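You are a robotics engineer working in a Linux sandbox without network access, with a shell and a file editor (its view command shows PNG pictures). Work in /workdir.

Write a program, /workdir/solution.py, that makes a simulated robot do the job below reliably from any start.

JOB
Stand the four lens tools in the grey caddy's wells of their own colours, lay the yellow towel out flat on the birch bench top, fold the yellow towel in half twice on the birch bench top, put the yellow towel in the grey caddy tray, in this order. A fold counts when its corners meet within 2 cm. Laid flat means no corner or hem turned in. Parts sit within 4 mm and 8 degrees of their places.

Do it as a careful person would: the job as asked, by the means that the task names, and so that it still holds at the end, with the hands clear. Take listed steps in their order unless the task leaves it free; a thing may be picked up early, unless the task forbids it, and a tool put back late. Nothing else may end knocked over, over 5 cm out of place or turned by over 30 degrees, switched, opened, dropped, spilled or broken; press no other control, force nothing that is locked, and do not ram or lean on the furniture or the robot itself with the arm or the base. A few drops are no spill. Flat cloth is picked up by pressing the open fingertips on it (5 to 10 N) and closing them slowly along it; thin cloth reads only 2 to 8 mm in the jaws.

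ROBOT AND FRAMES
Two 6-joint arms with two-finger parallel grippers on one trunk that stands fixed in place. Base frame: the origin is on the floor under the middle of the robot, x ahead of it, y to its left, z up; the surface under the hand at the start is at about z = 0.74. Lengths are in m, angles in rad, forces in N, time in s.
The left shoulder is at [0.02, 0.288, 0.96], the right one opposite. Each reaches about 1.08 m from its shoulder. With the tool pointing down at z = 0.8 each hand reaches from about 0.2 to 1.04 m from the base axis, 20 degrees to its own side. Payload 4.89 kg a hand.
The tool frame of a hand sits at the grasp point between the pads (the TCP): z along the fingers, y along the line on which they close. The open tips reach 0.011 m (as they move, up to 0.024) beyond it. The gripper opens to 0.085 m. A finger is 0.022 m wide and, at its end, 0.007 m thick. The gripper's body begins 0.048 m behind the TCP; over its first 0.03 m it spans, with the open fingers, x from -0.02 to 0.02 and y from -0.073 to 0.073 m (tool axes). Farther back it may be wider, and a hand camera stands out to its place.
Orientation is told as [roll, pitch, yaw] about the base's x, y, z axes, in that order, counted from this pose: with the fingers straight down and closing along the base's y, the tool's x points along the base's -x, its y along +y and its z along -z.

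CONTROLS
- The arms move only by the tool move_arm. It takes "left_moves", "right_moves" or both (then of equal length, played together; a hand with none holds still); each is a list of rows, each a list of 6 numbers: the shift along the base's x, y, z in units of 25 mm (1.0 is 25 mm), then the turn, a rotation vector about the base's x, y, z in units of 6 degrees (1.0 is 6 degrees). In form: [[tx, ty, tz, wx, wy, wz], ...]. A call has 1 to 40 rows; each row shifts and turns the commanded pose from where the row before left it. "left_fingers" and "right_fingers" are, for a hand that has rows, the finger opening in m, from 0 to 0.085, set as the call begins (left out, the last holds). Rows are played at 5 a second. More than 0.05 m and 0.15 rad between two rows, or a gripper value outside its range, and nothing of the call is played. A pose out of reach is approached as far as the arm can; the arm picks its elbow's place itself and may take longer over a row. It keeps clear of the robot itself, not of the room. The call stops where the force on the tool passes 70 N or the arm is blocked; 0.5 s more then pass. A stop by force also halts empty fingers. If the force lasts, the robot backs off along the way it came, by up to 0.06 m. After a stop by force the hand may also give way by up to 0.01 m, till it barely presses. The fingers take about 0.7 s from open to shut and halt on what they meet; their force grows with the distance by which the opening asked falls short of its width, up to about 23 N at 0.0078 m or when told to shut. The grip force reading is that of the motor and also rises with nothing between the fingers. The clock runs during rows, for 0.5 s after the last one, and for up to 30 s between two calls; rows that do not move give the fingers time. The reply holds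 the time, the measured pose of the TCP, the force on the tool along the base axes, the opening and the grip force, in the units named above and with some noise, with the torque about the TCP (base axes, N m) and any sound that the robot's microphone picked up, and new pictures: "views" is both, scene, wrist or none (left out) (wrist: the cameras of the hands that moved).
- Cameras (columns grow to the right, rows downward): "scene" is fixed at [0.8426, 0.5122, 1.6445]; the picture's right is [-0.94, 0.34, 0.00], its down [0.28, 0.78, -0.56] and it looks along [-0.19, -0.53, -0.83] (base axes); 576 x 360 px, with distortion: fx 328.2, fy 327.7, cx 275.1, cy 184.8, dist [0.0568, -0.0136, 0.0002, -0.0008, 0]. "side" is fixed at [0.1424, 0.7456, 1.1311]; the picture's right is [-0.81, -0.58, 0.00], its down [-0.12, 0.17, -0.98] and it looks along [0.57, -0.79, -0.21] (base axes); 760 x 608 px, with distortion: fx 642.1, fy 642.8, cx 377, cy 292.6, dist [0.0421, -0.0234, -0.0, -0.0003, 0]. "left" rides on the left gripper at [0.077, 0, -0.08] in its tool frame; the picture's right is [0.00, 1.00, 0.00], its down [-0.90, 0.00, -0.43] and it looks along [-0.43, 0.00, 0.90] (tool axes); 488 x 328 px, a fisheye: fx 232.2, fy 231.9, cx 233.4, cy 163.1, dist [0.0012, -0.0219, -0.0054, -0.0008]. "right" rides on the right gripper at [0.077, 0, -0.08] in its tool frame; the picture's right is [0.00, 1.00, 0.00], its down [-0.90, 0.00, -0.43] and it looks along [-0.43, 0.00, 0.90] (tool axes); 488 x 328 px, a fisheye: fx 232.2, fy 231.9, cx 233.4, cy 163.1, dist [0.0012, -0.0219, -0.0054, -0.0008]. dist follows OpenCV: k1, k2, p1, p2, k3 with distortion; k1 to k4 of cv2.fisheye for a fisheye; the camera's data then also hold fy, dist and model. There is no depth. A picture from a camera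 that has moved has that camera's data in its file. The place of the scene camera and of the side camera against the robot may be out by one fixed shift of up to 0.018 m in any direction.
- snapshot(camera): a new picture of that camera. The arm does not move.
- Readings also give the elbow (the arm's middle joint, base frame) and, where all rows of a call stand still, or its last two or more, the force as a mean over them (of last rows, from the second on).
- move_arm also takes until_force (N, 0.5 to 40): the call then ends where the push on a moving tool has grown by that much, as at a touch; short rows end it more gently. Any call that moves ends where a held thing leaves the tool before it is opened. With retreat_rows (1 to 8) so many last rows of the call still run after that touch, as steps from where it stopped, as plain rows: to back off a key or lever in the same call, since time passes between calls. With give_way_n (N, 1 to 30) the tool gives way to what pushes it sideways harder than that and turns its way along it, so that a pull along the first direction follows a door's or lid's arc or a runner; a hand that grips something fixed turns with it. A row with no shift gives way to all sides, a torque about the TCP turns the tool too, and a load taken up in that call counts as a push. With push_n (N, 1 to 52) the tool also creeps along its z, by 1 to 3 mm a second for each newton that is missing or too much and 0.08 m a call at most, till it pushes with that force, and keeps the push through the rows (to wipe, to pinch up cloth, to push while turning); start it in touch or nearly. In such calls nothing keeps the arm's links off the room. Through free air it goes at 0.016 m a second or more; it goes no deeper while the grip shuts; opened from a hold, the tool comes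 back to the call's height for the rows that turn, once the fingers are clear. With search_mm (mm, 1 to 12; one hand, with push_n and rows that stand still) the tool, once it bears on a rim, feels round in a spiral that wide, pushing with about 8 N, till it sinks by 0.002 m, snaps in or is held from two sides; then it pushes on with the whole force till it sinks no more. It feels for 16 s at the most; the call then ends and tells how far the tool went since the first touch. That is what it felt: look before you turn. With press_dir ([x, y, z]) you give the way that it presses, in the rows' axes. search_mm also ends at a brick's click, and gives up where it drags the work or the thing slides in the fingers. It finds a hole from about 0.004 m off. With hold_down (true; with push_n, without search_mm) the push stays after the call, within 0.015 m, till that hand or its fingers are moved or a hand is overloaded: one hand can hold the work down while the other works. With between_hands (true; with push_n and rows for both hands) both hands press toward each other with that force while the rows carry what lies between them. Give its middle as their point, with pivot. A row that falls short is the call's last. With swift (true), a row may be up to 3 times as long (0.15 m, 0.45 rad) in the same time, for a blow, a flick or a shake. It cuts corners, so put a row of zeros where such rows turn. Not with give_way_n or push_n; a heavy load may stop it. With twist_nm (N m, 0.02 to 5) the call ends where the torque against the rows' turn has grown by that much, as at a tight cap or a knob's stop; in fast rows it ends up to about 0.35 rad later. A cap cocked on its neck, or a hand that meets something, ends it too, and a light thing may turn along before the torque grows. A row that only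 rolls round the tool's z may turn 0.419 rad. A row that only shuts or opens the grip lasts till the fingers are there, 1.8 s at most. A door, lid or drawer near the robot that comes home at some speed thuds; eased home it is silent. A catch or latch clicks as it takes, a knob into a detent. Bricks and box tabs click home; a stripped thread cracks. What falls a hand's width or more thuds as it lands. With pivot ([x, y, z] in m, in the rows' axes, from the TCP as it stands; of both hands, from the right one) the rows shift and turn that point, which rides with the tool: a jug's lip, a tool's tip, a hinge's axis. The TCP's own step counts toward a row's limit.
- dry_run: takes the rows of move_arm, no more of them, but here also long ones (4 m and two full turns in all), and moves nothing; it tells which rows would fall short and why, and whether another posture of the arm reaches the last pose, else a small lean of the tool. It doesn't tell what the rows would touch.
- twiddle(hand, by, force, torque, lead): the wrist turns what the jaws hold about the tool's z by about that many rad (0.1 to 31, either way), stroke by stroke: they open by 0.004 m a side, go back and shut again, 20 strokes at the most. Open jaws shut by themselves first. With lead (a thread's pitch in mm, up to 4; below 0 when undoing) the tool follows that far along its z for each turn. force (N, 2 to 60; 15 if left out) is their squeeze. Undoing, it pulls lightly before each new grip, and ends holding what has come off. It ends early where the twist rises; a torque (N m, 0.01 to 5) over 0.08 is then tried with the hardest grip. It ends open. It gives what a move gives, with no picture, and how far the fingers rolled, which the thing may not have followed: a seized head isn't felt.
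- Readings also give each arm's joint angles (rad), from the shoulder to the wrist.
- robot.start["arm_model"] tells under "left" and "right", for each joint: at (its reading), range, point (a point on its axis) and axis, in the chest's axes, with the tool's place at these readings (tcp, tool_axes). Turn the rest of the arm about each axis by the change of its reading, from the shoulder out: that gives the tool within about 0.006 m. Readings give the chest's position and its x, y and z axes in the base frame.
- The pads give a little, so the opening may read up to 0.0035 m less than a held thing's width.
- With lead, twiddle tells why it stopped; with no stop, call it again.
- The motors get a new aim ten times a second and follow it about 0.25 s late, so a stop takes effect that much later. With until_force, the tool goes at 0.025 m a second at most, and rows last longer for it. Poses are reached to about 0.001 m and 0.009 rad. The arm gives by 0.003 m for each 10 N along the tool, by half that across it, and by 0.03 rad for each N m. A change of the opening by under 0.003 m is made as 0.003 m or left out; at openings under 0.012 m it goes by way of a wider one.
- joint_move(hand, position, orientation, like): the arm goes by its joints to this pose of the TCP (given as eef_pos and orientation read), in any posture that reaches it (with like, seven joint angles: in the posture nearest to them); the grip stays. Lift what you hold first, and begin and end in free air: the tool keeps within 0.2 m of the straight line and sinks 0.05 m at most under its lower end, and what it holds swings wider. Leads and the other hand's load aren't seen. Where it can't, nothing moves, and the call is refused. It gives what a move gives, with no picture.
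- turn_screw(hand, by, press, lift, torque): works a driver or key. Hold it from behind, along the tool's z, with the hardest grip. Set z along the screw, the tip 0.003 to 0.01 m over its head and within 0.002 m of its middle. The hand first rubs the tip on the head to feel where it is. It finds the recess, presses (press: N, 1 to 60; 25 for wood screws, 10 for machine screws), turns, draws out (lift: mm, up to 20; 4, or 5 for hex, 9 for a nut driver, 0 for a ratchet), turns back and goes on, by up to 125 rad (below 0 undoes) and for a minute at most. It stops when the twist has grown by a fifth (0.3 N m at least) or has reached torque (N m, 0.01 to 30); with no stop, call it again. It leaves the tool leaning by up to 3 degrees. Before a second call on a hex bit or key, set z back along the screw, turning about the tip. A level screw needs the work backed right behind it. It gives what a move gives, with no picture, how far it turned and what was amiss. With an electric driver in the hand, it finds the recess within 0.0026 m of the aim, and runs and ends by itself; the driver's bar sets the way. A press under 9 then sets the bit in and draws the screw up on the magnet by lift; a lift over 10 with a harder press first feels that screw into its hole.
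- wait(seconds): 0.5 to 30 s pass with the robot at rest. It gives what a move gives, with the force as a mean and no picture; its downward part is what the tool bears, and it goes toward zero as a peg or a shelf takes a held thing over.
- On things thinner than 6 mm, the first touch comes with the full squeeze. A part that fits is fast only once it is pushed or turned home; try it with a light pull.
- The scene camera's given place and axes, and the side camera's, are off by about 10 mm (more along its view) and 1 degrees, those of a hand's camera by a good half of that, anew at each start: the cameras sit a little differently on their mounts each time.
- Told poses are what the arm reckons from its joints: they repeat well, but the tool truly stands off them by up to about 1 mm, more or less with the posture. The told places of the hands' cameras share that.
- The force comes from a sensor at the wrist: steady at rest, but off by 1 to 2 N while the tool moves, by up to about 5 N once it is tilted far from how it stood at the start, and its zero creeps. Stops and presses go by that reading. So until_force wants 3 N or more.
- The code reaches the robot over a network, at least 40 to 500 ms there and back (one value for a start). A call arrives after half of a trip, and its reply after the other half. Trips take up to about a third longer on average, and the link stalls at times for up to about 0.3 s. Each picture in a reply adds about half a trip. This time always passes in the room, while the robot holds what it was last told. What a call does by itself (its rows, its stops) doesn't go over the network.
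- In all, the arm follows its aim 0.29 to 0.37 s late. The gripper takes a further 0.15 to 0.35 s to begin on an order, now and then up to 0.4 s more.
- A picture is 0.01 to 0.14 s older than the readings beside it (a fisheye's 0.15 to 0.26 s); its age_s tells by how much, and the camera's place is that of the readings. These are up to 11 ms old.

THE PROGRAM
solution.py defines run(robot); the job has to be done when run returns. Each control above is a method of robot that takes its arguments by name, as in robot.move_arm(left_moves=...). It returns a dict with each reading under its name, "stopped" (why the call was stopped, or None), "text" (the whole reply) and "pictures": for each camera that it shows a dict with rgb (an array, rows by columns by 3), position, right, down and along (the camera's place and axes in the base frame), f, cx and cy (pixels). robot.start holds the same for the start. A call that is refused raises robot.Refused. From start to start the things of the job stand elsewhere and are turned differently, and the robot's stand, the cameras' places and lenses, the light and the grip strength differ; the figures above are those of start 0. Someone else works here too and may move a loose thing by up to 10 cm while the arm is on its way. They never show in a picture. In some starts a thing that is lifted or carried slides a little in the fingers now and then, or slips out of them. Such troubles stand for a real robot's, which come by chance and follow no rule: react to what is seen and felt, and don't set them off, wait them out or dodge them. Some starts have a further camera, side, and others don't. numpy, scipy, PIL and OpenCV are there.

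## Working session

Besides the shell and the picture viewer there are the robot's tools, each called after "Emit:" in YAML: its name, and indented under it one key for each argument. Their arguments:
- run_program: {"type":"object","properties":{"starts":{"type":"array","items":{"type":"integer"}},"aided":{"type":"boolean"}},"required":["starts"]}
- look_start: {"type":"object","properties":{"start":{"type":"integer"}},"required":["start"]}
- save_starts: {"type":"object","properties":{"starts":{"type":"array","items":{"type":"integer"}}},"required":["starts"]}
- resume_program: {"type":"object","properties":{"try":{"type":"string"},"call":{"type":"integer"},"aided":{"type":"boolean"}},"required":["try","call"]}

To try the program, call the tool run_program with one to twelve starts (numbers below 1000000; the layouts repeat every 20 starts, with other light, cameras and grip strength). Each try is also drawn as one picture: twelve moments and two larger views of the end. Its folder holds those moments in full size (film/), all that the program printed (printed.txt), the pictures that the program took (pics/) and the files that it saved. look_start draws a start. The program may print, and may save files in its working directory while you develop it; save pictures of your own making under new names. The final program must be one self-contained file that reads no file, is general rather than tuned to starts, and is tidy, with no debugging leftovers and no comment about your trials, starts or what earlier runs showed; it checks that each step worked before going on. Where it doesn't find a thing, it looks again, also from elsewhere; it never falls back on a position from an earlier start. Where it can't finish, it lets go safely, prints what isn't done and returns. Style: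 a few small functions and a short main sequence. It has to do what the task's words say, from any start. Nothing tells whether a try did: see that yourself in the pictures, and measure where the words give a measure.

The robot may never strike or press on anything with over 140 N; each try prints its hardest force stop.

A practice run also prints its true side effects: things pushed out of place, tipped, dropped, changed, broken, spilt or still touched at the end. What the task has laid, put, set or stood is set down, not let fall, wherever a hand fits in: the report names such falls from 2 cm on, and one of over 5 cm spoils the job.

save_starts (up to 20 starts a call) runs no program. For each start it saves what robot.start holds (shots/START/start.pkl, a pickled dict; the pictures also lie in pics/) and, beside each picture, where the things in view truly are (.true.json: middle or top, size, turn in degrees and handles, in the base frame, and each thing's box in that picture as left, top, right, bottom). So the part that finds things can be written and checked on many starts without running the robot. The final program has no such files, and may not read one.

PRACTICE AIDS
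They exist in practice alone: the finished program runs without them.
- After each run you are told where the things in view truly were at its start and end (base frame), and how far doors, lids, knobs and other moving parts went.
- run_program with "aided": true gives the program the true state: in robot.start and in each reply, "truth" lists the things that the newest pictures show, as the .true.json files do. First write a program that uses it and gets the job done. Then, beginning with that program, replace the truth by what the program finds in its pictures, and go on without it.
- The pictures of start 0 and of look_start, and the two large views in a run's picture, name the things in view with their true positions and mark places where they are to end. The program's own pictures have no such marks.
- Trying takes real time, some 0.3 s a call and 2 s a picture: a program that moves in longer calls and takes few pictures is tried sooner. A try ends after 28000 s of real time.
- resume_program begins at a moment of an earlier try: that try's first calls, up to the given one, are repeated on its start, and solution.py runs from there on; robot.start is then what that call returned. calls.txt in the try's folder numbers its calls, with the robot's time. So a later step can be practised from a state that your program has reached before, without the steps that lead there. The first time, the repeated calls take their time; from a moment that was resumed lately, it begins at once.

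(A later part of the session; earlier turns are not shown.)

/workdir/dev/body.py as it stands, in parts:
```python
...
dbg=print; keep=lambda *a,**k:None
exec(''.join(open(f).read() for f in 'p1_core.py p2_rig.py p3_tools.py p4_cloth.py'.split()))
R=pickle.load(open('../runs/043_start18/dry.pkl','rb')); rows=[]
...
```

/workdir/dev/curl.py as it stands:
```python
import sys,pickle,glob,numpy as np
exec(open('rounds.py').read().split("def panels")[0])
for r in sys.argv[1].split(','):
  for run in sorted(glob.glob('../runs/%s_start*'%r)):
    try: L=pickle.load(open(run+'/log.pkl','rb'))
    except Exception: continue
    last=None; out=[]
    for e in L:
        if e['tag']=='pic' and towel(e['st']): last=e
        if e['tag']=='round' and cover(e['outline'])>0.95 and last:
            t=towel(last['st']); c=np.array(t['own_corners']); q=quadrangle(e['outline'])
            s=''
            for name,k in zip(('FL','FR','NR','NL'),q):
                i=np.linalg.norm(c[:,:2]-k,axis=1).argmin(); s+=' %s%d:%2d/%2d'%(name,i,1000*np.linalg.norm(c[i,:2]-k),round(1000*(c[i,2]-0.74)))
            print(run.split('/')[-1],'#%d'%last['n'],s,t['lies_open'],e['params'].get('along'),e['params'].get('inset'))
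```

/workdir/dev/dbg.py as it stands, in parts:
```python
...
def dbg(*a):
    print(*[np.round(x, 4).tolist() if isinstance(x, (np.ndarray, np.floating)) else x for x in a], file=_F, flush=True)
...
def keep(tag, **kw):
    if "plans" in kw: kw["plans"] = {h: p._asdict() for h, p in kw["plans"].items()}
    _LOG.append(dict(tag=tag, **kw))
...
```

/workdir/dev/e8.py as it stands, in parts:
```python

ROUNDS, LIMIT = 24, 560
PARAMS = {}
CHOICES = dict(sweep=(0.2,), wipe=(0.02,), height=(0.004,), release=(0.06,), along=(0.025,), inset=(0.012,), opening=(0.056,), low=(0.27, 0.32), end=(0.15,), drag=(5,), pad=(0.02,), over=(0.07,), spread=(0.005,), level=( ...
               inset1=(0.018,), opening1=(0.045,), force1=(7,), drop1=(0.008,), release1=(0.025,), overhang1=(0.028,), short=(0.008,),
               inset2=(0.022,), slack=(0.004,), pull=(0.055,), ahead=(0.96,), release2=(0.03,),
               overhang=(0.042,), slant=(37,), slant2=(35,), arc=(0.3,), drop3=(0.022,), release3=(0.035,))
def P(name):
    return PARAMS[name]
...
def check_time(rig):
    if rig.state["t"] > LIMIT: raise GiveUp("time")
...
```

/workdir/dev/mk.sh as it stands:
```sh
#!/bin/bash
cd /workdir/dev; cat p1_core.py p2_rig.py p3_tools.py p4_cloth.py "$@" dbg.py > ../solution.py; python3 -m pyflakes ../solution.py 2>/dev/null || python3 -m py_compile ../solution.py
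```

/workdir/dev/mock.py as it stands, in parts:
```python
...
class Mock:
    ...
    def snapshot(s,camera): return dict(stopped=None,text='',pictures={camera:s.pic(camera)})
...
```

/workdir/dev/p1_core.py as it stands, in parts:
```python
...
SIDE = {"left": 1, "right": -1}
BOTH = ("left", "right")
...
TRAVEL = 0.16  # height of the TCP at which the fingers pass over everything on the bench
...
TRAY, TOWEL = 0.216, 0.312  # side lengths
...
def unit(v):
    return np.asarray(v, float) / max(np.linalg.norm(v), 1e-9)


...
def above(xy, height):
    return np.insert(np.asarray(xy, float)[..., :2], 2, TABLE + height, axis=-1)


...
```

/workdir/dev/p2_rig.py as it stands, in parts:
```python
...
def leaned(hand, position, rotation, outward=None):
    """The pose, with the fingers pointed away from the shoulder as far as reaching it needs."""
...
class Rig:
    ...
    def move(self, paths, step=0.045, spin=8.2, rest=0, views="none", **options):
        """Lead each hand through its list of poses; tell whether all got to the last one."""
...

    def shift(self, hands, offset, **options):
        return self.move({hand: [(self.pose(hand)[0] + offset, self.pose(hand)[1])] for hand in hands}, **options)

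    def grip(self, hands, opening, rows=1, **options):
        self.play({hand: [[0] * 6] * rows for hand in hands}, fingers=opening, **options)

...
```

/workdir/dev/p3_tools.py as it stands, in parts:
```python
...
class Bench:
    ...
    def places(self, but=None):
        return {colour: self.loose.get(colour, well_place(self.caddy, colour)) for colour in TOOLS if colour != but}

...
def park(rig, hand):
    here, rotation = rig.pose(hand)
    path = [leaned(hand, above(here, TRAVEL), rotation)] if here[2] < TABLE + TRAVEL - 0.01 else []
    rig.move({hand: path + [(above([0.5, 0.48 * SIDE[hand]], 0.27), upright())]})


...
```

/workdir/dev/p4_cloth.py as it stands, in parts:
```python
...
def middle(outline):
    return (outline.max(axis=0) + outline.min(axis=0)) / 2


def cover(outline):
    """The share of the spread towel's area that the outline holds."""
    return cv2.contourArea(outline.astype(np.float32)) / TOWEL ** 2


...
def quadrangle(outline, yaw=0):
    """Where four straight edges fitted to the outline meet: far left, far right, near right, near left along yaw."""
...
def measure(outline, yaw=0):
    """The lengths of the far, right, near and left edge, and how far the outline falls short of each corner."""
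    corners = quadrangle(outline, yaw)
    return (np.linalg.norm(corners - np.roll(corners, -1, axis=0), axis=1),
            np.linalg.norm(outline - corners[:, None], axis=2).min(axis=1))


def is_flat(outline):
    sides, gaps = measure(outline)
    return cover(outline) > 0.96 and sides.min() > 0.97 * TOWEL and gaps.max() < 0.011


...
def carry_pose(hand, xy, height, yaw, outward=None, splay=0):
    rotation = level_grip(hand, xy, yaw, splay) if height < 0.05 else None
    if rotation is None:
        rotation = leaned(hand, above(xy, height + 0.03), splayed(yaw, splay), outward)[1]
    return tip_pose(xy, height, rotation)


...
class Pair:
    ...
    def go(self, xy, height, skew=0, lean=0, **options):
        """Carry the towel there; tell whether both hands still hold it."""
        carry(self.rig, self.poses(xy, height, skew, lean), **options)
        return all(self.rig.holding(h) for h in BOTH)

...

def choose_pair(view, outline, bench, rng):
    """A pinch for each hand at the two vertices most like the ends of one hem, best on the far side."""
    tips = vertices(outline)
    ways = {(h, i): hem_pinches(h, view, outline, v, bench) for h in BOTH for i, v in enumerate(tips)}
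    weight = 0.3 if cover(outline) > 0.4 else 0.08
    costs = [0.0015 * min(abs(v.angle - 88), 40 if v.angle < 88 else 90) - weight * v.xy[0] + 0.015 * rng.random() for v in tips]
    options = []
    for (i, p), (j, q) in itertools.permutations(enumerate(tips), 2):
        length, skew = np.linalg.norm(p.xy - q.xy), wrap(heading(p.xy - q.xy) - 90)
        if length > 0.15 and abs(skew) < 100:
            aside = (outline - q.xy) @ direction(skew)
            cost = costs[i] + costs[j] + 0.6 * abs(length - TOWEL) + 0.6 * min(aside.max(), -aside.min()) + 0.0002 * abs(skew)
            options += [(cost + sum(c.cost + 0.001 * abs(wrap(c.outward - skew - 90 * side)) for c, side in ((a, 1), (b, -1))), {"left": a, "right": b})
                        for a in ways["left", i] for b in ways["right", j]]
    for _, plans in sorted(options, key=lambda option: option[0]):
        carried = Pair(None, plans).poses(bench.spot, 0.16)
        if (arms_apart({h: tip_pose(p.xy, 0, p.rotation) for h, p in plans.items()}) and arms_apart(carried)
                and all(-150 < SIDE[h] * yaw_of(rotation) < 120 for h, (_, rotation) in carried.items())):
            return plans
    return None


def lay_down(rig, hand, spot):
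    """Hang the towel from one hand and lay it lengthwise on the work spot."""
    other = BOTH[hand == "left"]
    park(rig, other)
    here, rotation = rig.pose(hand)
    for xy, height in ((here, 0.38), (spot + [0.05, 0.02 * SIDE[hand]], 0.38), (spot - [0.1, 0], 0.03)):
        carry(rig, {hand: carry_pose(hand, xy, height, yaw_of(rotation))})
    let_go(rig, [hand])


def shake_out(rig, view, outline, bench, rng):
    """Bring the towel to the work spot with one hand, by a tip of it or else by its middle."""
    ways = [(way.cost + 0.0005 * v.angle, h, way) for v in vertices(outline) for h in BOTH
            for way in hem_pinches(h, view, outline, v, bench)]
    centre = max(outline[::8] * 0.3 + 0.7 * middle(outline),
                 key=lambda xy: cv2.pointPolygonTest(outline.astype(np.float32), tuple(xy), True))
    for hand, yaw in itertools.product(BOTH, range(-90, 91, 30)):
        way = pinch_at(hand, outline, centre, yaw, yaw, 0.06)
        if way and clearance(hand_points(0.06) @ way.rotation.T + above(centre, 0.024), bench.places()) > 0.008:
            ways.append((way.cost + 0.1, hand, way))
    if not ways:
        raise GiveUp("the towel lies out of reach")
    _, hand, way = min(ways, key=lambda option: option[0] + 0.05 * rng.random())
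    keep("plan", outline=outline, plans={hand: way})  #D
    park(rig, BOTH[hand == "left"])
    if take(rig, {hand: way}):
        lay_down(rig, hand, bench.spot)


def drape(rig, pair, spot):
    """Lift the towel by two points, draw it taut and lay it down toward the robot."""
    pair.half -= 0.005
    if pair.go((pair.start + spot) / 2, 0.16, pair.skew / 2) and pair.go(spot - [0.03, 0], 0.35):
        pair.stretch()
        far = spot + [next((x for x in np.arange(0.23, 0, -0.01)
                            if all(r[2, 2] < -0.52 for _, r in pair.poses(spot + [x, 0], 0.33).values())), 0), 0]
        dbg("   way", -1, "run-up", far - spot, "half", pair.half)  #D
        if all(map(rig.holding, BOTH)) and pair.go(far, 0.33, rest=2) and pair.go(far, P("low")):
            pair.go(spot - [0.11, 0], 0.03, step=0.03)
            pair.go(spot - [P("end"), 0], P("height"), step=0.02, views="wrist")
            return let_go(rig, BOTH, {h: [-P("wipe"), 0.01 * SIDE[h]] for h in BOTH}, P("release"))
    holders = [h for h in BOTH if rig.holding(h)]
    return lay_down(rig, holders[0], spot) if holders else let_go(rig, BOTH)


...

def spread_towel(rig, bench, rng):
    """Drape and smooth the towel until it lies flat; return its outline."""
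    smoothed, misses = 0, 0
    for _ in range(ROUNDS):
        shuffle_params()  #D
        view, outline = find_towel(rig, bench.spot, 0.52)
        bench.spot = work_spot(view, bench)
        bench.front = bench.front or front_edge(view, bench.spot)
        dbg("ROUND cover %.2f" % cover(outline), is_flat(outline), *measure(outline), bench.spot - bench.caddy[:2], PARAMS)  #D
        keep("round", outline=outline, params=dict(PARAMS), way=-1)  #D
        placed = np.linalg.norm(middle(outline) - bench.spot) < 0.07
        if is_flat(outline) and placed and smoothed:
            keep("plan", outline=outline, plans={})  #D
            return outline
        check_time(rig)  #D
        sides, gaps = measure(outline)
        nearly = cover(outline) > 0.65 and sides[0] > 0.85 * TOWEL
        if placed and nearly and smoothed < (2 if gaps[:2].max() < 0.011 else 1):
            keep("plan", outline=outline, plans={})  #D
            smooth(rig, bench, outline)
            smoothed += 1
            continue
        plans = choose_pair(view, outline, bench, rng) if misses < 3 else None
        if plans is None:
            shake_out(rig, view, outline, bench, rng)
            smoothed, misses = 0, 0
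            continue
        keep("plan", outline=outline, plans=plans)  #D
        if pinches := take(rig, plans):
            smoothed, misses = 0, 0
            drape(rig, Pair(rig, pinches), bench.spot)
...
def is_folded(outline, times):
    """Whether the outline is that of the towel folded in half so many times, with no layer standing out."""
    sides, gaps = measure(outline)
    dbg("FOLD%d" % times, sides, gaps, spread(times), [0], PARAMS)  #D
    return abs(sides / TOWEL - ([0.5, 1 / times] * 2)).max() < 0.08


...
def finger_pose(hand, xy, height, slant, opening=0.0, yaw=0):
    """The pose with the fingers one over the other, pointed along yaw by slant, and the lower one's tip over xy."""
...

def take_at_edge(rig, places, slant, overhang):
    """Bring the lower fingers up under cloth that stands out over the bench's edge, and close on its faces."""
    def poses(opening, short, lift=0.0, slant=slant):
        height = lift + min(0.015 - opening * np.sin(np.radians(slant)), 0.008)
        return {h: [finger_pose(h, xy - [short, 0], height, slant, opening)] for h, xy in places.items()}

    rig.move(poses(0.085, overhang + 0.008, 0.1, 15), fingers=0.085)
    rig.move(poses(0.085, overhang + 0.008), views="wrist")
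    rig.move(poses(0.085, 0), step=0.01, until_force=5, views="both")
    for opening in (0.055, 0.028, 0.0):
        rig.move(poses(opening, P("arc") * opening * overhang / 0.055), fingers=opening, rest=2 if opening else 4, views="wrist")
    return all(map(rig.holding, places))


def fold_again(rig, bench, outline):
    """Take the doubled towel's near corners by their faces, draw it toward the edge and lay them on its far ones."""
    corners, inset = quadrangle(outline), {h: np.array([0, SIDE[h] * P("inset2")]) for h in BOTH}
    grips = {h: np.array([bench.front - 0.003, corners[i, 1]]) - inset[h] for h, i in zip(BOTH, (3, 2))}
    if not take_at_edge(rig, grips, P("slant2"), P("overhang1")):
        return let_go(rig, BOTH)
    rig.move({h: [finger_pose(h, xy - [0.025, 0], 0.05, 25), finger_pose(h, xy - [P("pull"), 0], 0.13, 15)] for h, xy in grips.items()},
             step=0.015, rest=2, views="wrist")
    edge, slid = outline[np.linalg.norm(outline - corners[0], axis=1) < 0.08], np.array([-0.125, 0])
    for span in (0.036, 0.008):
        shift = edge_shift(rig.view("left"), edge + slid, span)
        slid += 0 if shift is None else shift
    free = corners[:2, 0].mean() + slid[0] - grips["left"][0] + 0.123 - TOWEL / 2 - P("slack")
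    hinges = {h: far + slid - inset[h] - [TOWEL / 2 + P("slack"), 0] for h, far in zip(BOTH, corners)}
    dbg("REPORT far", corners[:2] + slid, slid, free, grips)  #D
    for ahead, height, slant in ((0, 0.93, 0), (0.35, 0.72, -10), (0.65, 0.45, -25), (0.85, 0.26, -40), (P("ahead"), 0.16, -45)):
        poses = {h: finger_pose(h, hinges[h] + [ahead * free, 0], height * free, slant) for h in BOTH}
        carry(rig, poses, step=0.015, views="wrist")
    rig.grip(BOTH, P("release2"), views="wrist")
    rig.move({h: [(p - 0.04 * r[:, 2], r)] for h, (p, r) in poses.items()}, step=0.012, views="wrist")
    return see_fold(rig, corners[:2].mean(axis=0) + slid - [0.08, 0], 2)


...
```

```bash
cd /workdir/dev; mkdir -p old/v14; cp p*.py e8.py old/v14/; python3 - <<'E'
s=open('p4_cloth.py').read()
def rep(a,b,n=1):
    global s
    assert s.count(a)==n,(a,s.count(a)); s=s.replace(a,b)
# pair choice
rep('''def choose_pair(view, outline, bench, rng):
    """A pinch for each hand at the two vertices most like the ends of one hem, best on the far side."""''',
'''def choose_pair(view, outline, bench, whim):
    """A pinch for each hand at the two vertices most like the ends of one hem, best on the far side."""''')
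rep('''    weight = 0.3 if cover(outline) > 0.4 else 0.08
    costs = [0.0015 * min(abs(v.angle - 88), 40 if v.angle < 88 else 90) - weight * v.xy[0] + 0.015 * rng.random() for v in tips]''',
'''    farness, fullness = np.interp(cover(outline), [0.35, 0.45], [0.08, 0.3]), np.interp(cover(outline), [0.55, 0.9], [0.6, 5])
    costs = [0.0015 * min(abs(v.angle - 88), 40 if v.angle < 88 else 90) - farness * v.xy[0] + whim() for v in tips]''')
rep('0.6 * abs(length - TOWEL)','fullness * abs(length - TOWEL)')
rep('''    for xy, height in ((here, 0.38), (spot + [0.05, 0.02 * SIDE[hand]], 0.38), (spot - [0.1, 0], 0.03)):''',
'''    for xy, height in ((here, 0.38), (spot + [0.04, -0.1 * SIDE[hand]], 0.38), (spot + [-0.06, 0.15 * SIDE[hand]], 0.03)):''')
rep('''            pair.go(spot - [0.11, 0], 0.03, step=0.03)
            pair.go(spot - [P("end"), 0], P("height"), step=0.02, views="wrist")''',
'''            end = spot - [0.15 if pair.half < 0.17 else 0.08, 0]
            pair.go(end + [0.04, 0], 0.03, step=0.03)
            pair.go(end, P("height"), step=0.02, views="wrist")''')
rep('''def spread_towel(rig, bench, rng):''','''def press_corners(rig, outline):
    """Brush each corner outward with the shut fingers and press it flat."""
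    corners = quadrangle(outline)
    for pair in (corners[[0, 1]], corners[[3, 2]]):
        starts, ends = ({h: carry_pose(h, xy + inset * unit(middle(outline) - xy), 0.005, 0) for h, xy in zip(BOTH, pair)}
                        for inset in (0.055, 0.012))
        rig.move({h: [(p + [0, 0, 0.05], r)] for h, (p, r) in starts.items()}, fingers=0.0, views="wrist")
        rig.move({h: [starts[h], ends[h]] for h in BOTH}, step=0.015, views="wrist")
        rig.grip(BOTH, None, rows=P("hold"), push_n=8, press_dir=[0, 0, -1], views="wrist")
        rig.shift(BOTH, [0, 0, 0.05], step=0.025, views="wrist")


def spread_towel(rig, bench, rng):''')
rep('''    smoothed, misses = 0, 0
    for _ in range(ROUNDS):''','''    smoothed, misses, pressed, covers = 0, 0, False, [0, 0]
    for _ in range(ROUNDS):''')
rep('''        if is_flat(outline) and placed and smoothed:
            keep("plan", outline=outline, plans={})  #D
            return outline
        check_time(rig)  #D
        sides, gaps = measure(outline)
''','''        if is_flat(outline) and placed and pressed:
            keep("plan", outline=outline, plans={})  #D
            return outline
        sides, gaps = measure(outline)
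        if placed and smoothed and not pressed and cover(outline) > 0.96:
            keep("plan", outline=outline, plans={})  #D
            press_corners(rig, outline)
            pressed = True
            continue
        pressed = False
        check_time(rig)  #D
''')
rep('''        plans = choose_pair(view, outline, bench, rng) if misses < 3 else None''',
'''        covers.append(cover(outline))
        stuck = covers[-1] < max(covers[:-2]) + 0.05
        plans = choose_pair(view, outline, bench, lambda: (0.08 if stuck else 0.015) * rng.random()) if misses < 3 else None''')
rep('''    return abs(sides / TOWEL - ([0.5, 1 / times] * 2)).max() < 0.08''',
'''    return (abs(sides / TOWEL - [0.5, 1 / times] * 2) < [0.05, 0.15 if times == 1 else 0.06] * 2).all()''')
a=s.index('def take_at_edge'); b=s.index('def fold_again')
s=s[:a]+'''def take_at_edge(rig, places, slant, overhang):
    """Bring the lower fingers up under cloth that stands out over the bench's edge, and close on its faces."""
    def path(slant, *stations):
        return {h: [finger_pose(h, xy - [short, 0], min(0.015 - opening * np.sin(np.radians(slant)), 0.008), slant, opening)
                    for opening, short in stations] for h, xy in places.items()}

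    before, under = (0.085, overhang + 0.008), (0.085, 0)
    rig.move({h: [finger_pose(h, xy - [overhang, 0], 0.09, 15, 0.085)] for h, xy in places.items()}, fingers=0.085)
    slant = next((s for s in range(slant, 35, -4) if rig.can_reach(path(s + 3, before, under, (0, 0.01)))), 35)
    dbg("REPORT slant", slant)  #D
    rig.move(path(slant, before), views="wrist")
    rig.move(path(slant, under), step=0.01, until_force=5, views="wrist")
    for opening in (0.055, 0.028, 0.0):
        rig.move(path(slant, (opening, 0)), fingers=opening, rest=2 if opening else 4, views="wrist")
    return all(map(rig.holding, places))


'''+s[b:]
open('p4_cloth.py','w').write(s)
s=open('p2_rig.py').read()
rep('''    def shift(self, hands''','''    def can_reach(self, paths):
        rows = {f"{hand}_moves": r for hand, r in self.rows(paths, 0.045, 8.2).items()}
        return "every row is in reach" in self.robot.dry_run(**rows)["text"]

    def shift(self, hands''')
open('p2_rig.py','w').write(s)
s=open('e8.py').read()
rep('along=(0.025,)','along=(0.025, 0.04), hold=(5, 25)')
rep('slant=(37,), slant2=(35,), arc=(0.3,)','slant=(58,), slant2=(50,)')
open('e8.py','w').write(s)
E
grep -h -i -m6 "dry_run\|fall short\|in reach" ../runs/043_start18/dbg.txt | cut -c1-400; cat mock.py; cat x7.py | head -40
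```

```text
{'stopped': None, 'text': 'every row is in reach', 'every row is in reach': '', 'truth': [{'name': 'blue spray bottle', 'centre': [0.447, -0.237, 0.787], 'size': [0.032, 0.032, 0.095], 'yaw': 105.0, 'tilt': 0, 'foot_top_z': [0.74, 0.835]}, {'name': 'red blower', 'centre': [0.459, -0.072, 0.796], 'size': [0.046, 0.046, 0.112], 'yaw': 54.0, 'tilt': 0, 'foot_top_z': [0.74, 0.852]}, {'name': 'green sw
{'stopped': None, 'text': 'every row is in reach', 'every row is in reach': '', 'truth': [{'name': 'blue spray bottle', 'centre': [0.447, -0.237, 0.787], 'size': [0.032, 0.032, 0.095], 'yaw': 105.0, 'tilt': 0, 'foot_top_z': [0.74, 0.835]}, {'name': 'red blower', 'centre': [0.459, -0.072, 0.796], 'size': [0.046, 0.046, 0.112], 'yaw': 54.0, 'tilt': 0, 'foot_top_z': [0.74, 0.852]}, {'name': 'green sw
{'stopped': None, 'text': 'every row is in reach', 'every row is in reach': '', 'truth': [{'name': 'blue spray bottle', 'centre': [0.447, -0.237, 0.787], 'size': [0.032, 0.032, 0.095], 'yaw': 105.0, 'tilt': 0, 'foot_top_z': [0.74, 0.835]}, {'name': 'red blower', 'centre': [0.459, -0.072, 0.796], 'size': [0.046, 0.046, 0.112], 'yaw': 54.0, 'tilt': 0, 'foot_top_z': [0.74, 0.852]}, {'name': 'green sw
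"""Kinematic stand-in with painted pictures: only for catching exceptions and unreachable poses."""
import sys,pickle,os,time; import numpy as np, cv2
from scipy.spatial.transform import Rotation as Rot
os.makedirs('/tmp/mock',exist_ok=True); src=open('/workdir/solution.py').read(); os.chdir('/tmp/mock')
S={}; exec(compile(src,'/workdir/solution.py','exec'),S)
sys.path.insert(0,'/workdir/dev'); import ik
Q={h:None for h in ('left','right')}
bx,by=(float(a) for a in sys.argv[1:3]); front=bx-0.3325; wells=np.array([front+0.134,by-0.5,0])
st0=pickle.load(open('/workdir/shots/0/start.pkl','rb')); P0=st0['pictures']['left']
COL=dict(red=(170,35,40),orange=(210,100,20),green=(40,120,50),blue=(30,80,170))
class Refused(Exception): pass
class Mock:
    Refused=Refused
    def __init__(s):
        s.p={h:np.array(st0[h+'_eef_pos']) for h in ('left','right')}; s.R={h:S['DOWN'].copy() for h in s.p}; s.w={h:0.085 for h in s.p}
        s.tools={c:np.array([front+0.05,wells[1]-0.1+0.1*i,0.74]) for i,c in enumerate(COL)}; s.held=None; s.t=0; s.n=0; s.cloth={h:False for h in s.p}
        c=np.array([front+0.19,wells[1]+0.34]); a=0.156
        T=S['turn']([0,0,1],-20)[:2,:2]; sq=[(a,a),(a,-a),(-a,-a),(-a,a)]
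        s.shapes=[c+np.array(q) for q in ([(0.1,0),(0.03,0.03),(0,0.1),(-0.1,0.02),(-0.02,-0.1)],[(-0.14,0.21),(-0.14,-0.21),(0.08,0.02)])+([(a,a),(a,-a),(-a+0.03,-a),(-a+0.03,a)],)+(sq,)*int(sys.argv[3])+(np.array([(a,a/2),(a,-a/2),(-a,-a/2),(-a,a/2)])+[-0.062,0.0],np.array(sq)/2+[-0.1,-0.03],[(0.17,-0.26),(0.17,-0.42),(0.01,-0.42),(0.01,-0.26)])]
        s.start=s.state('both',[])
    def pic(s,h):
        R,p=s.R[h],s.p[h]; ax=np.array([[0,1,0],[-0.9026,0,-0.4305],[-0.4305,0,0.9026]])@R.T
        d=dict(P0,position=p+R@[0.077,0,-0.08],right=ax[0],down=ax[1],along=ax[2]); v=S['View'](d,np.zeros(6))
        im=np.full((328,488,3),90,np.uint8); px=np.mgrid[0:328,0:488][::-1].reshape(2,-1).T
        if not hasattr(s,'loc'): s.loc=v.rays(px)@ax.T
        r=s.loc@ax; xy=v.place[:2]+r[:,:2]*((0.74-v.place[2])/np.minimum(r[:,2:],-1e-3)); f=im.reshape(-1,3)
        f[(xy[:,0]>front)&(xy[:,0]<front+0.665)&(xy[:,1]>by-0.7)&(xy[:,1]<by+0.7)]=(190,157,107)
        f[(abs(xy[:,0]-wells[0]-0.114)<0.14)&(abs(xy[:,1]-wells[1])<0.118)]=(60,60,62)
        f[np.linalg.norm(xy-[front+0.22,wells[1]+0.66],axis=1)<0.1]=(30,110,110)
        m=cv2.fillPoly(np.zeros((2000,2000),np.uint8),[np.round((s.shapes[0]+[0,1])*1000).astype(np.int32)],1)
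        ij=np.clip(np.round((xy+[0,1])*1000),0,1999).astype(int); f[m[ij[:,1],ij[:,0]]>0]=(190,160,45)
        a=np.linspace(0,6.283,24); ring=np.c_[np.cos(a),np.sin(a),0*a]; discs=[]
        for c,t in S['TOOLS'].items():
            discs+=[(np.r_[S['well_place'](wells,c),0.74+z],t.well_radius/1000,COL[c]) for z in np.linspace(0.003,0.0265,12)]
            pr=np.array(t.profile)/1000
            discs+=[(s.tools[c]+[0,0,z],np.interp(z,*pr.T),COL[c] if z<=pr[t.coloured-1,0] else (220,220,220)) for z in np.linspace(0,pr[-1,0],40)]
        for c,r,col in sorted(discs,key=lambda d:d[0][2]):
            q=v.project(c+r*ring)
            if abs(q).max()<900: cv2.fillConvexPoly(im,np.round(q*16).astype(np.int32),col,cv2.LINE_AA,4)
        return dict(d,rgb=im)
    def state(s,views,hands,stopped=None):
        d=dict(t=s.t,stopped=stopped,text='',pictures={h:s.pic(h) for h in (s.p if views=='both' else hands if views=='wrist' else [])})
        for h in s.p:
            d.update({h+'_eef_pos':s.p[h].round(4).tolist(),h+'_orientation':Rot.from_matrix(s.R[h]@S['DOWN']).as_euler('xyz').round(3).tolist(),h+'_ft_force':[0,0,0],h+'_moment':[0,0,0],h+'_gripper_width':s.w[h],h+'_gripper_force':0 if s.w[h]>0.01 and not (s.held and h=="right") else 30})
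        return d
    def snapshot(s,camera): return dict(stopped=None,text='',pictures={camera:s.pic(camera)})
    def move_arm(s,views='none',**k):
        hands=[h for h in s.p if h+'_moves' in k]; stopped=None; drop=False
        assert len({len(k[h+'_moves']) for h in hands})==1
        for h in hands:
            rows=np.array(k[h+'_moves']); assert len(rows)<=40 and np.linalg.norm(rows[:,:3],axis=1).max()<=2 and np.linalg.norm(rows[:,3:],axis=1).max()*6<=8.59
            w=k.get(h+'_fingers')
            if w is not None:
                assert 0<=w<=0.085; s.w[h]=w
                near=[c for c,q in s.tools.items() if np.linalg.norm(q[:2]-s.p[h][:2])<0.01 and s.p[h][2]<q[2]+0.08]
                if w==0 and near: s.held=near[0]; s.w[h]=S['TOOLS'][near[0]].grip_width
                elif w==0: s.cloth[h]='push_n' in k or s.p[h][0]<front+0.03; s.w[h]=0.002*s.cloth[h]
                else:
                    drop|=s.cloth[h]; s.cloth[h]=False
                    if h=='right': s.held=None
                s.pre={**getattr(s,'pre',{}),h:w}
            for i,r in enumerate(rows):
                d=r[:3]*0.025
                if 'until_force' in k and ((s.held and s.tools[s.held][2]+d[2]<0.743) or (s.cloth[h] and i>4 and len(hands)>1)): stopped='force'; break
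                s.p[h]=s.p[h]+d; s.R[h]=Rot.from_rotvec(r[3:]*6,degrees=True).as_matrix()@s.R[h]
                if h=='right' and s.held: s.tools[s.held]=s.tools[s.held]+d
                if np.linalg.norm(S['wrist_joints'](h,s.p[h],s.R[h])[-1]-S['shoulder'](h))>0.815: print('REACH',s.n+1,i,h,s.p[h].round(3),s.R[h][:,2].round(2))
                if i%4==3 or i==len(rows)-1:
                    Q[h],e=ik.ik(h,s.p[h],s.R[h],Q[h]); m=ik.margin(h,Q[h])
                    if m[0]<0.02 or e>0.002: print('JOINT',s.n+1,i,h,s.p[h].round(3),s.R[h][:,2].round(2),round(m[0],2),m[1],round(e,3))
            if 'push_n' in k: s.p[h][2]=0.7655
            if k.get('push_n')==3: s.shapes[0]=s.shapes[0]+[rows[:,0].sum()*0.025+0.012,0]
        if drop and len(s.shapes)>1: s.shapes.pop(0)
        if not S['arms_apart']({h:(s.p[h],s.R[h]) for h in s.p}): print('NEAR',s.n+1)
        s.t+=0.6+0.2*len(rows); s.n+=1
        return s.state(views,hands,stopped)
S['run'](Mock()); print('done')
def run(robot):
    rig = Rig(robot)
    rig.mounts = {'left': np.array([0.00100924, -0.01536631, 0.00406623, 0.00146131, -0.00052537, -0.01998995]), 'right': np.array([-0.0097922, -0.01077947, 0.00807591, 0.00554224, 0.00190692, -0.00270547])}
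    keep("mounts", mounts=rig.mounts, caddy=None)
    at = {"left": np.array([0.612, 0.354]), "right": np.array([0.607, 0.069])}
    yaw = {h: -135 * SIDE[h] for h in BOTH}
    out = {h: direction(135 * SIDE[h]) for h in BOTH}
    for force, rows in ((8, 3), (8, 40), (30, 10)):
        rig.move({h: [tip_pose(at[h] - 0.03 * out[h], 0.05, upright(yaw[h]))] for h in BOTH}, fingers=0.0)
        rig.move({h: [tip_pose(at[h] - 0.03 * out[h], 0.004, upright(yaw[h])), tip_pose(at[h] + 0.004 * out[h], 0.004, upright(yaw[h]))] for h in BOTH}, step=0.012, views="wrist")
        rig.grip(BOTH, None, rows=4, push_n=force, press_dir=[0, 0, -1])
        rig.grip(BOTH, None, rows=rows, push_n=force, press_dir=[0, 0, -1], views="wrist")
        rig.shift(BOTH, [0, 0, 0.08], rest=5, views="wrist")
    for i in range(2):
        robot.wait(seconds=15)
        rig.grip(BOTH, None, views="wrist")
```

```bash
cd /workdir/runs; for f in $(grep -l "'push_n': 30" */dbg.txt); do echo $f; grep -v "^REPORT" $f | cut -c1-150 | sed -e 's/F\[[^]]*\]//g' | head -50; done
```

```text
027_start8/dbg.txt
#1 t=402.3 r=2 3 L [0.6329, 0.3325, 0.8138] [0, 0, -135]  w0.0000/28 R [0.6279, 0.0911, 0.8144] [0, 0, 135]  w0.000
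#2 t=404.7 r=8 7 L [0.6095, 0.3573, 0.7686] [0, 0, -135]  w0.0000/29 R [0.6042, 0.0657, 0.7678] [0, 0, 135]  w0.0000
      towel [[0.604, 0.37, 0.745], [0.915, 0.361, 0.743], [0.858, 0.063, 0.741], [0.599, 0.058, 0.744]] 0.762 0.96
#3 t=406.5 r=13 4 L [0.6099, 0.3569, 0.7655] [0, 0, -135]  w0.0000/28 R [0.6047, 0.0659, 0.765] [0, 0, 135]  w0.000
#4 t=407.9 r=21 3 L [0.6099, 0.3569, 0.7655] [0, 0, -135]  w0.0000/28 R [0.6047, 0.0659, 0.765] [0, 0, 135]  w0.000
      towel [[0.604, 0.37, 0.74], [0.915, 0.361, 0.743], [0.858, 0.063, 0.741], [0.599, 0.058, 0.74]] 0.762 0.96
#5 t=410.2 r=27 7 L [0.6095, 0.3567, 0.8417] [0, 0, -135]  w0.0000/28 R [0.6045, 0.0659, 0.8416] [0, 0, 135]  w0.0
      towel [[0.605, 0.365, 0.753], [0.915, 0.361, 0.743], [0.858, 0.063, 0.741], [0.605, 0.067, 0.757]] 0.762 0.96
#6 t=411.4 r=28 1 L [0.6329, 0.3326, 0.8143] [0, 0, -135]  w0.0000/28 R [0.6281, 0.0901, 0.8142] [0, 0, 135]  w0.
#7 t=413.6 r=35 7 L [0.6094, 0.3571, 0.7681] [1, 0, -135]  w0.0000/28 R [0.6043, 0.0658, 0.7676] [0, 0, 135]  w0.00
      towel [[0.604, 0.369, 0.744], [0.915, 0.361, 0.743], [0.858, 0.063, 0.741], [0.598, 0.057, 0.744]] 0.762 0.96
#8 t=415.4 r=40 4 L [0.6098, 0.3569, 0.7655] [1, 0, -135]  w0.0000/28 R [0.6045, 0.066, 0.7653] [0, 0, 135]  w0.0
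#9 t=424.2 r=71 40 L [0.6096, 0.3569, 0.7656] [1, 0, -135]  w0.0000/29 R [0.6044, 0.066, 0.7653] [0, 0, 135]  w0.0000
      towel [[0.604, 0.369, 0.74], [0.915, 0.361, 0.743], [0.858, 0.063, 0.741], [0.598, 0.058, 0.74]] 0.762 0.96
#10 t=426.6 r=78 7 L [0.6088, 0.3566, 0.8423] [0, 0, -135]  w0.0000/29 R [0.6041, 0.0658, 0.8411] [0, 0, 135]  w0.
      towel [[0.605, 0.365, 0.752], [0.915, 0.361, 0.743], [0.858, 0.063, 0.741], [0.605, 0.066, 0.757]] 0.762 0.96
#11 t=427.8 r=80 1 L [0.6332, 0.3331, 0.8139] [0, 0, -135]  w0.0000/28 R [0.6277, 0.0909, 0.8144] [0, 0, 135]  w0.000
#12 t=430.0 r=87 7 L [0.6096, 0.3571, 0.7679] [0, 0, -135]  w0.0000/28 R [0.6046, 0.0654, 0.7678] [0, 0, 135]  w0.0
      towel [[0.604, 0.369, 0.744], [0.915, 0.361, 0.743], [0.858, 0.063, 0.741], [0.598, 0.057, 0.744]] 0.762 0.96
#13 t=431.8 r=93 4 L [0.61, 0.3568, 0.7653] [0, 1, -135]  w0.0000/28 R [0.605, 0.0657, 0.765] [-1, 1, 135]  w0.00
#14 t=434.6 r=105 10 L [0.61, 0.3568, 0.7653] [0, 1, -135]  w0.0000/27 R [0.6048, 0.0656, 0.765] [-1, 1, 135]  w0
      towel [[0.604, 0.369, 0.74], [0.915, 0.361, 0.743], [0.858, 0.063, 0.741], [0.599, 0.057, 0.74]] 0.762 0.96
#15 t=436.9 r=112 7 L [0.6095, 0.3563, 0.8325] [0, 0, -135]  w0.0000/28 R [0.6042, 0.0655, 0.8306] [0, 0, 135]  w
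      towel [[0.605, 0.365, 0.752], [0.915, 0.361, 0.743], [0.858, 0.063, 0.741], [0.605, 0.066, 0.757]] 0.762 0.96
#16 t=452.8 r=129 wait {'seconds': 15}
#17 t=453.8 r=132 1 L [0.6095, 0.3563, 0.8326] [0, 0, -135]  w0.0000/28 R [0.6042, 0.0655, 0.8306] [0, 0, 135]  w
#18 t=469.6 r=150 wait {'seconds': 15}
#19 t=470.6 r=153 1 L [0.6095, 0.3563, 0.8326] [0, 0, -135]  w0.0000/28 R [0.6042, 0.0655, 0.8306] [0, 0, 135]  w0.
```

```bash
cd /workdir/runs; head -5 027_start8/calls.txt; tail -25 027_start8/calls.txt | cut -c1-120 | head -8; grep -n "0.915, 0.361" 0{21,22,23,24,25,26}_start8/dbg.txt | cut -c1-200 | tail -8
```

```text
1 1.6 s move_arm
2 3.7 s move_arm
3 7.0 s move_arm
4 10.1 s move_arm
5 13.4 s move_arm
144 388.8 s move_arm
145 391.5 s move_arm
146 395.1 s move_arm
147 397.0 s move_arm
148 399.1 s move_arm
149 400.7 s move_arm
150 402.3 s move_arm
151 404.7 s move_arm
026_start8/dbg.txt:24:      towel [[0.611, 0.355, 0.757], [0.915, 0.361, 0.743], [0.858, 0.063, 0.741], [0.598, 0.058, 0.742]] 0.762 0.96
026_start8/dbg.txt:26:      towel [[0.611, 0.355, 0.757], [0.915, 0.361, 0.743], [0.858, 0.063, 0.741], [0.606, 0.068, 0.757]] 0.762 0.95
026_start8/dbg.txt:33:      towel [[0.611, 0.355, 0.757], [0.915, 0.361, 0.743], [0.858, 0.062, 0.741], [0.606, 0.068, 0.757]] 0.762 0.95grep: 025_start8/dbg.txt: No such file or directory
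```

```bash
cd /workdir/dev; sed -i "s|s+=' %s%d:%2d/%2d'%(name,i,1000\*np.linalg.norm(c\[i,:2\]-k),round(1000\*(c\[i,2\]-0.74)))|s+='  %s%d:%2d/%2d v%2d'%(name,i,1000*np.linalg.norm(c[i,:2]-k),round(1000*(c[i,2]-0.74)),round(1000*np.linalg.norm(e['outline']-k,axis=1).min()))|; s|,e\['params'\].get('along'),e\['params'\].get('inset'))|,'%.3f'%cover(e['outline']),np.round(1000*measure(e['outline'])[0]).astype(int),e['params'].get('along'))|" curl.py; python3 curl.py 042,030
```

```text
042_start71 #128   FL0: 0/ 1 v 5  FR3: 3/ 1 v 4  NR2: 5/ 9 v 4  NL1: 5/15 v 4 0.97 1.008 [310 316 311 318] 0.025
042_start72 #114   FL1: 3/ 2 v 4  FR2: 2/ 1 v 3  NR3: 2/ 1 v 5  NL0: 3/ 9 v 3 0.99 1.016 [313 315 314 317] 0.025
042_start73 #109   FL3:42/ 1 v23  FR2: 3/ 2 v 3  NR1: 2/ 8 v 2  NL0:11/ 1 v11 0.98 1.005 [311 316 314 315] 0.025
042_start73 #136   FL0: 5/10 v 4  FR1: 4/ 1 v 3  NR2: 3/ 3 v 6  NL3:11/18 v 7 1.0 1.011 [313 317 313 315] 0.025
042_start73 #217   FL0: 2/ 4 v 1  FR1: 4/ 1 v 4  NR2: 3/ 2 v 6  NL3:13/20 v 8 1.0 1.010 [312 315 313 315] 0.025
042_start74 #121   FL3: 4/ 1 v 4  FR2: 2/ 1 v 4  NR1: 1/ 1 v 4  NL0: 3/ 4 v 6 0.99 1.018 [312 316 317 317] 0.025
042_start75 #116   FL0: 7/ 4 v 1  FR1: 3/ 1 v 3  NR2: 7/10 v 7  NL3: 6/12 v 3 0.98 1.011 [310 317 315 313] 0.025
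042_start78 #126   FL0: 2/ 1 v 2  FR3: 2/ 1 v 4  NR2: 6/ 1 v 1  NL1: 2/ 5 v 5 0.97 0.973 [311 313 291 316] 0.025
042_start78 #138   FL0: 3/ 1 v 1  FR3: 3/ 1 v 2  NR2: 1/ 1 v 4  NL1: 1/ 4 v 5 1.0 0.998 [306 314 313 315] 0.025
042_start81 #97   FL3:21/ 1 v13  FR2: 7/ 1 v 9  NR1: 0/ 1 v 4  NL0: 3/ 1 v 6 0.99 1.002 [311 315 312 315] 0.025
042_start81 #144   FL3:21/ 1 v14  FR2: 2/ 1 v 3  NR1: 1/ 5 v 3  NL0: 7/ 1 v 8 0.98 1.010 [312 315 314 316] 0.025
042_start81 #171   FL0: 2/10 v 2  FR1: 1/ 1 v 5  NR2: 2/ 5 v 4  NL3:11/13 v11 1.0 1.018 [313 317 315 317] 0.025
042_start85 #118   FL3:21/ 1 v12  FR2: 1/ 1 v 5  NR1: 0/ 5 v 3  NL0: 1/ 1 v 5 0.98 0.995 [307 313 313 313] 0.025
042_start85 #145   FL0: 7/18 v 2  FR1: 1/ 1 v 3  NR2: 1/ 2 v 6  NL3:18/14 v12 0.99 1.011 [311 317 313 314] 0.025
042_start85 #157   FL0: 7/18 v 2  FR1: 0/ 1 v 3  NR2: 0/ 2 v 6  NL3:17/14 v12 1.0 1.016 [313 317 314 314] 0.025
042_start85 #189   FL3:24/ 1 v14  FR2: 1/ 1 v 4  NR1: 1/ 8 v 3  NL0: 6/ 1 v 9 0.98 1.015 [312 316 316 317] 0.025
042_start85 #216   FL0: 4/ 8 v 3  FR1: 1/ 1 v 3  NR2: 2/ 7 v 6  NL3:18/13 v13 1.0 1.014 [313 314 317 315] 0.025
042_start85 #228   FL0: 4/ 7 v 2  FR1: 0/ 1 v 4  NR2: 2/ 7 v 5  NL3:18/13 v13 1.0 1.018 [314 317 315 316] 0.025
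042_start89 #158   FL1: 5/ 1 v 7  FR0: 2/ 1 v 2  NR3: 5/12 v 6  NL2: 3/11 v 2 1.0 1.005 [311 316 313 312] 0.025
030_start58 #163   FL2: 2/ 7 v 0  FR1: 1/ 1 v 4  NR0: 1/ 5 v 3  NL3: 8/ 1 v10 1.0 1.009 [312 317 310 317] 0.025
030_start60 #140   FL0: 4/ 1 v 1  FR1: 4/ 1 v 2  NR2: 0/ 3 v 3  NL3:32/34 v24 0.97 0.975 [304 311 315 308] 0.025
030_start61 #121   FL0: 1/10 v 3  FR1: 2/ 1 v 3  NR2: 7/10 v 8  NL3: 3/13 v 4 0.99 1.002 [309 315 314 314] 0.025
030_start63 #142   FL3: 2/10 v 1  FR2: 2/ 1 v 2  NR1: 0/ 1 v 7  NL0: 1/ 1 v 6 1.0 1.008 [310 315 313 316] 0.025
030_start66 #116   FL0: 3/ 1 v 4  FR3: 2/10 v 3  NR2: 2/ 3 v 5  NL1: 6/11 v 2 0.99 1.010 [310 316 313 317] 0.025
```

```bash
cd /workdir/dev; python3 - <<'E'
s=open('p4_cloth.py').read()
def rep(a,b,n=1):
    global s
    assert s.count(a)==n,(a,s.count(a)); s=s.replace(a,b)
a=s.index('def press_corners'); b=s.index('def spread_towel')
s=s[:a]+'''def press_corners(rig, outline):
    """Brush each corner that looks blunt outward with the shut fingers and press it flat."""
    for hand, xy, gap in zip(("left", "right", "right", "left"), quadrangle(outline), measure(outline)[1]):
        if gap > 0.0065:
            start, end = (carry_pose(hand, xy + inset * unit(middle(outline) - xy), 0.004, 0) for inset in (0.055, 0.01))
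            rig.move({hand: [(start[0] + [0, 0, 0.05], start[1])]}, fingers=0.0)
            rig.move({hand: [start, end]}, step=0.015)
            rig.grip([hand], None, rows=3, push_n=6, press_dir=[0, 0, -1])
            rig.shift([hand], [0, 0, 0.05], step=0.025)
            park(rig, hand)


'''+s[b:]
rep('''        if is_flat(outline) and placed and pressed:
            keep("plan", outline=outline, plans={})  #D
            return outline
        sides, gaps = measure(outline)
        if placed and smoothed and not pressed and cover(outline) > 0.96:
            keep("plan", outline=outline, plans={})  #D
            press_corners(rig, outline)
            pressed = True
            continue
''','''        sides, gaps = measure(outline)
        if placed and smoothed and not pressed and cover(outline) > 0.96 and gaps.max() > 0.0065:
            keep("plan", outline=outline, plans={})  #D
            press_corners(rig, outline)
            pressed = True
            continue
        if is_flat(outline) and placed and smoothed:
            keep("plan", outline=outline, plans={})  #D
            return outline
''')
open('p4_cloth.py','w').write(s)
s=open('e8.py').read()
rep(', hold=(5, 25)','')
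rep('ROUNDS, LIMIT = 24, 560','ROUNDS, LIMIT = 30, 520')
open('e8.py','w').write(s)
s=open('mock.py').read()
rep("    def snapshot(","    def dry_run(s,**k):\n        assert all(len(v)<=40 for v in k.values()); return dict(stopped=None,text='every row is in reach')\n    def snapshot(")
open('mock.py','w').write(s)
E
./mk.sh e8.py; for a in "0.952 0.3" "0.753 0.3" "0.902 0.15"; do (python3 mock.py $a 1 2>&1 | tail -12); done; grep -c . /tmp/mock/dbg.txt; grep "GIVE\|REPORT\|FOLD" /tmp/mock/dbg.txt | cut -c1-150
```

```text
done
JOINT 152 4 left [0.4   0.198 0.729] [ 0.74 -0.28 -0.62] -0.13 4 0.0
JOINT 154 2 left [0.42  0.2   0.745] [ 0.74 -0.28 -0.62] -0.01 4 0.0
JOINT 155 2 left [0.409 0.202 0.758] [ 0.74 -0.28 -0.62] -0.05 4 0.0
JOINT 156 3 left [0.399 0.202 0.763] [ 0.74 -0.28 -0.62] -0.1 4 0.0
JOINT 156 4 left [0.399 0.202 0.763] [ 0.74 -0.28 -0.62] -0.1 4 0.0
done
done
247
FOLD1 [0.1547, 0.3104, 0.1551, 0.308] [0.0007, 0.0016, 0.0011, 0.0018] None [0] {'sweep': 0.2, 'wipe': 0.02, 'height': 0.004, 'release': 0.06, 'along'
REPORT slant 50
REPORT far [[0.7343, 0.0691], [0.737, -0.0856]] [-0.116, 0.003] 0.1332 {'left': array([0.56545205, 0.04522322]), 'right': array([ 0.56545205, -0.06590
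FOLD2 [0.1561, 0.155, 0.1533, 0.1555] [0.002, 0.0017, 0.0002, 0.0006] None [0] {'sweep': 0.2, 'wipe': 0.02, 'height': 0.004, 'release': 0.06, 'along':
REPORT push 0.0545 0.0132
REPORT push 0.0007 -0.0404
REPORT slant 58
REPORT tray True [0.0045, -0.0001] 0.002
FOLD2 [0.1569, 0.157, 0.1566, 0.157] [0.0013, 0.0006, 0.0006, 0.0011] None [0] {'sweep': 0.2, 'wipe': 0.02, 'height': 0.004, 'release': 0.06, 'along':
```

```bash
cd /workdir/dev; python3 - <<'E'
s=open('p4_cloth.py').read()
def rep(a,b,n=1):
    global s
    assert s.count(a)==n,(a,s.count(a)); s=s.replace(a,b)
rep('''            rig.move({hand: [(start[0] + [0, 0, 0.05], start[1])]}, fingers=0.0)
            rig.move({hand: [start, end]}, step=0.015)
            rig.grip([hand], None, rows=3, push_n=6, press_dir=[0, 0, -1])
            rig.shift([hand], [0, 0, 0.05], step=0.025)
            park(rig, hand)
''','''            park(rig, BOTH[hand == "left"])
            rig.move({hand: [leaned(hand, above(start[0], TRAVEL), start[1]), (start[0] + [0, 0, 0.04], start[1])]}, fingers=0.0)
            rig.move({hand: [start, end]}, step=0.015)
            rig.grip([hand], None, rows=3, push_n=6, press_dir=[0, 0, -1])
            rig.shift([hand], [0, 0, 0.05], step=0.025)
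''')
open('p4_cloth.py','w').write(s)
E
./mk.sh e8.py
```

```text
(no output)
```

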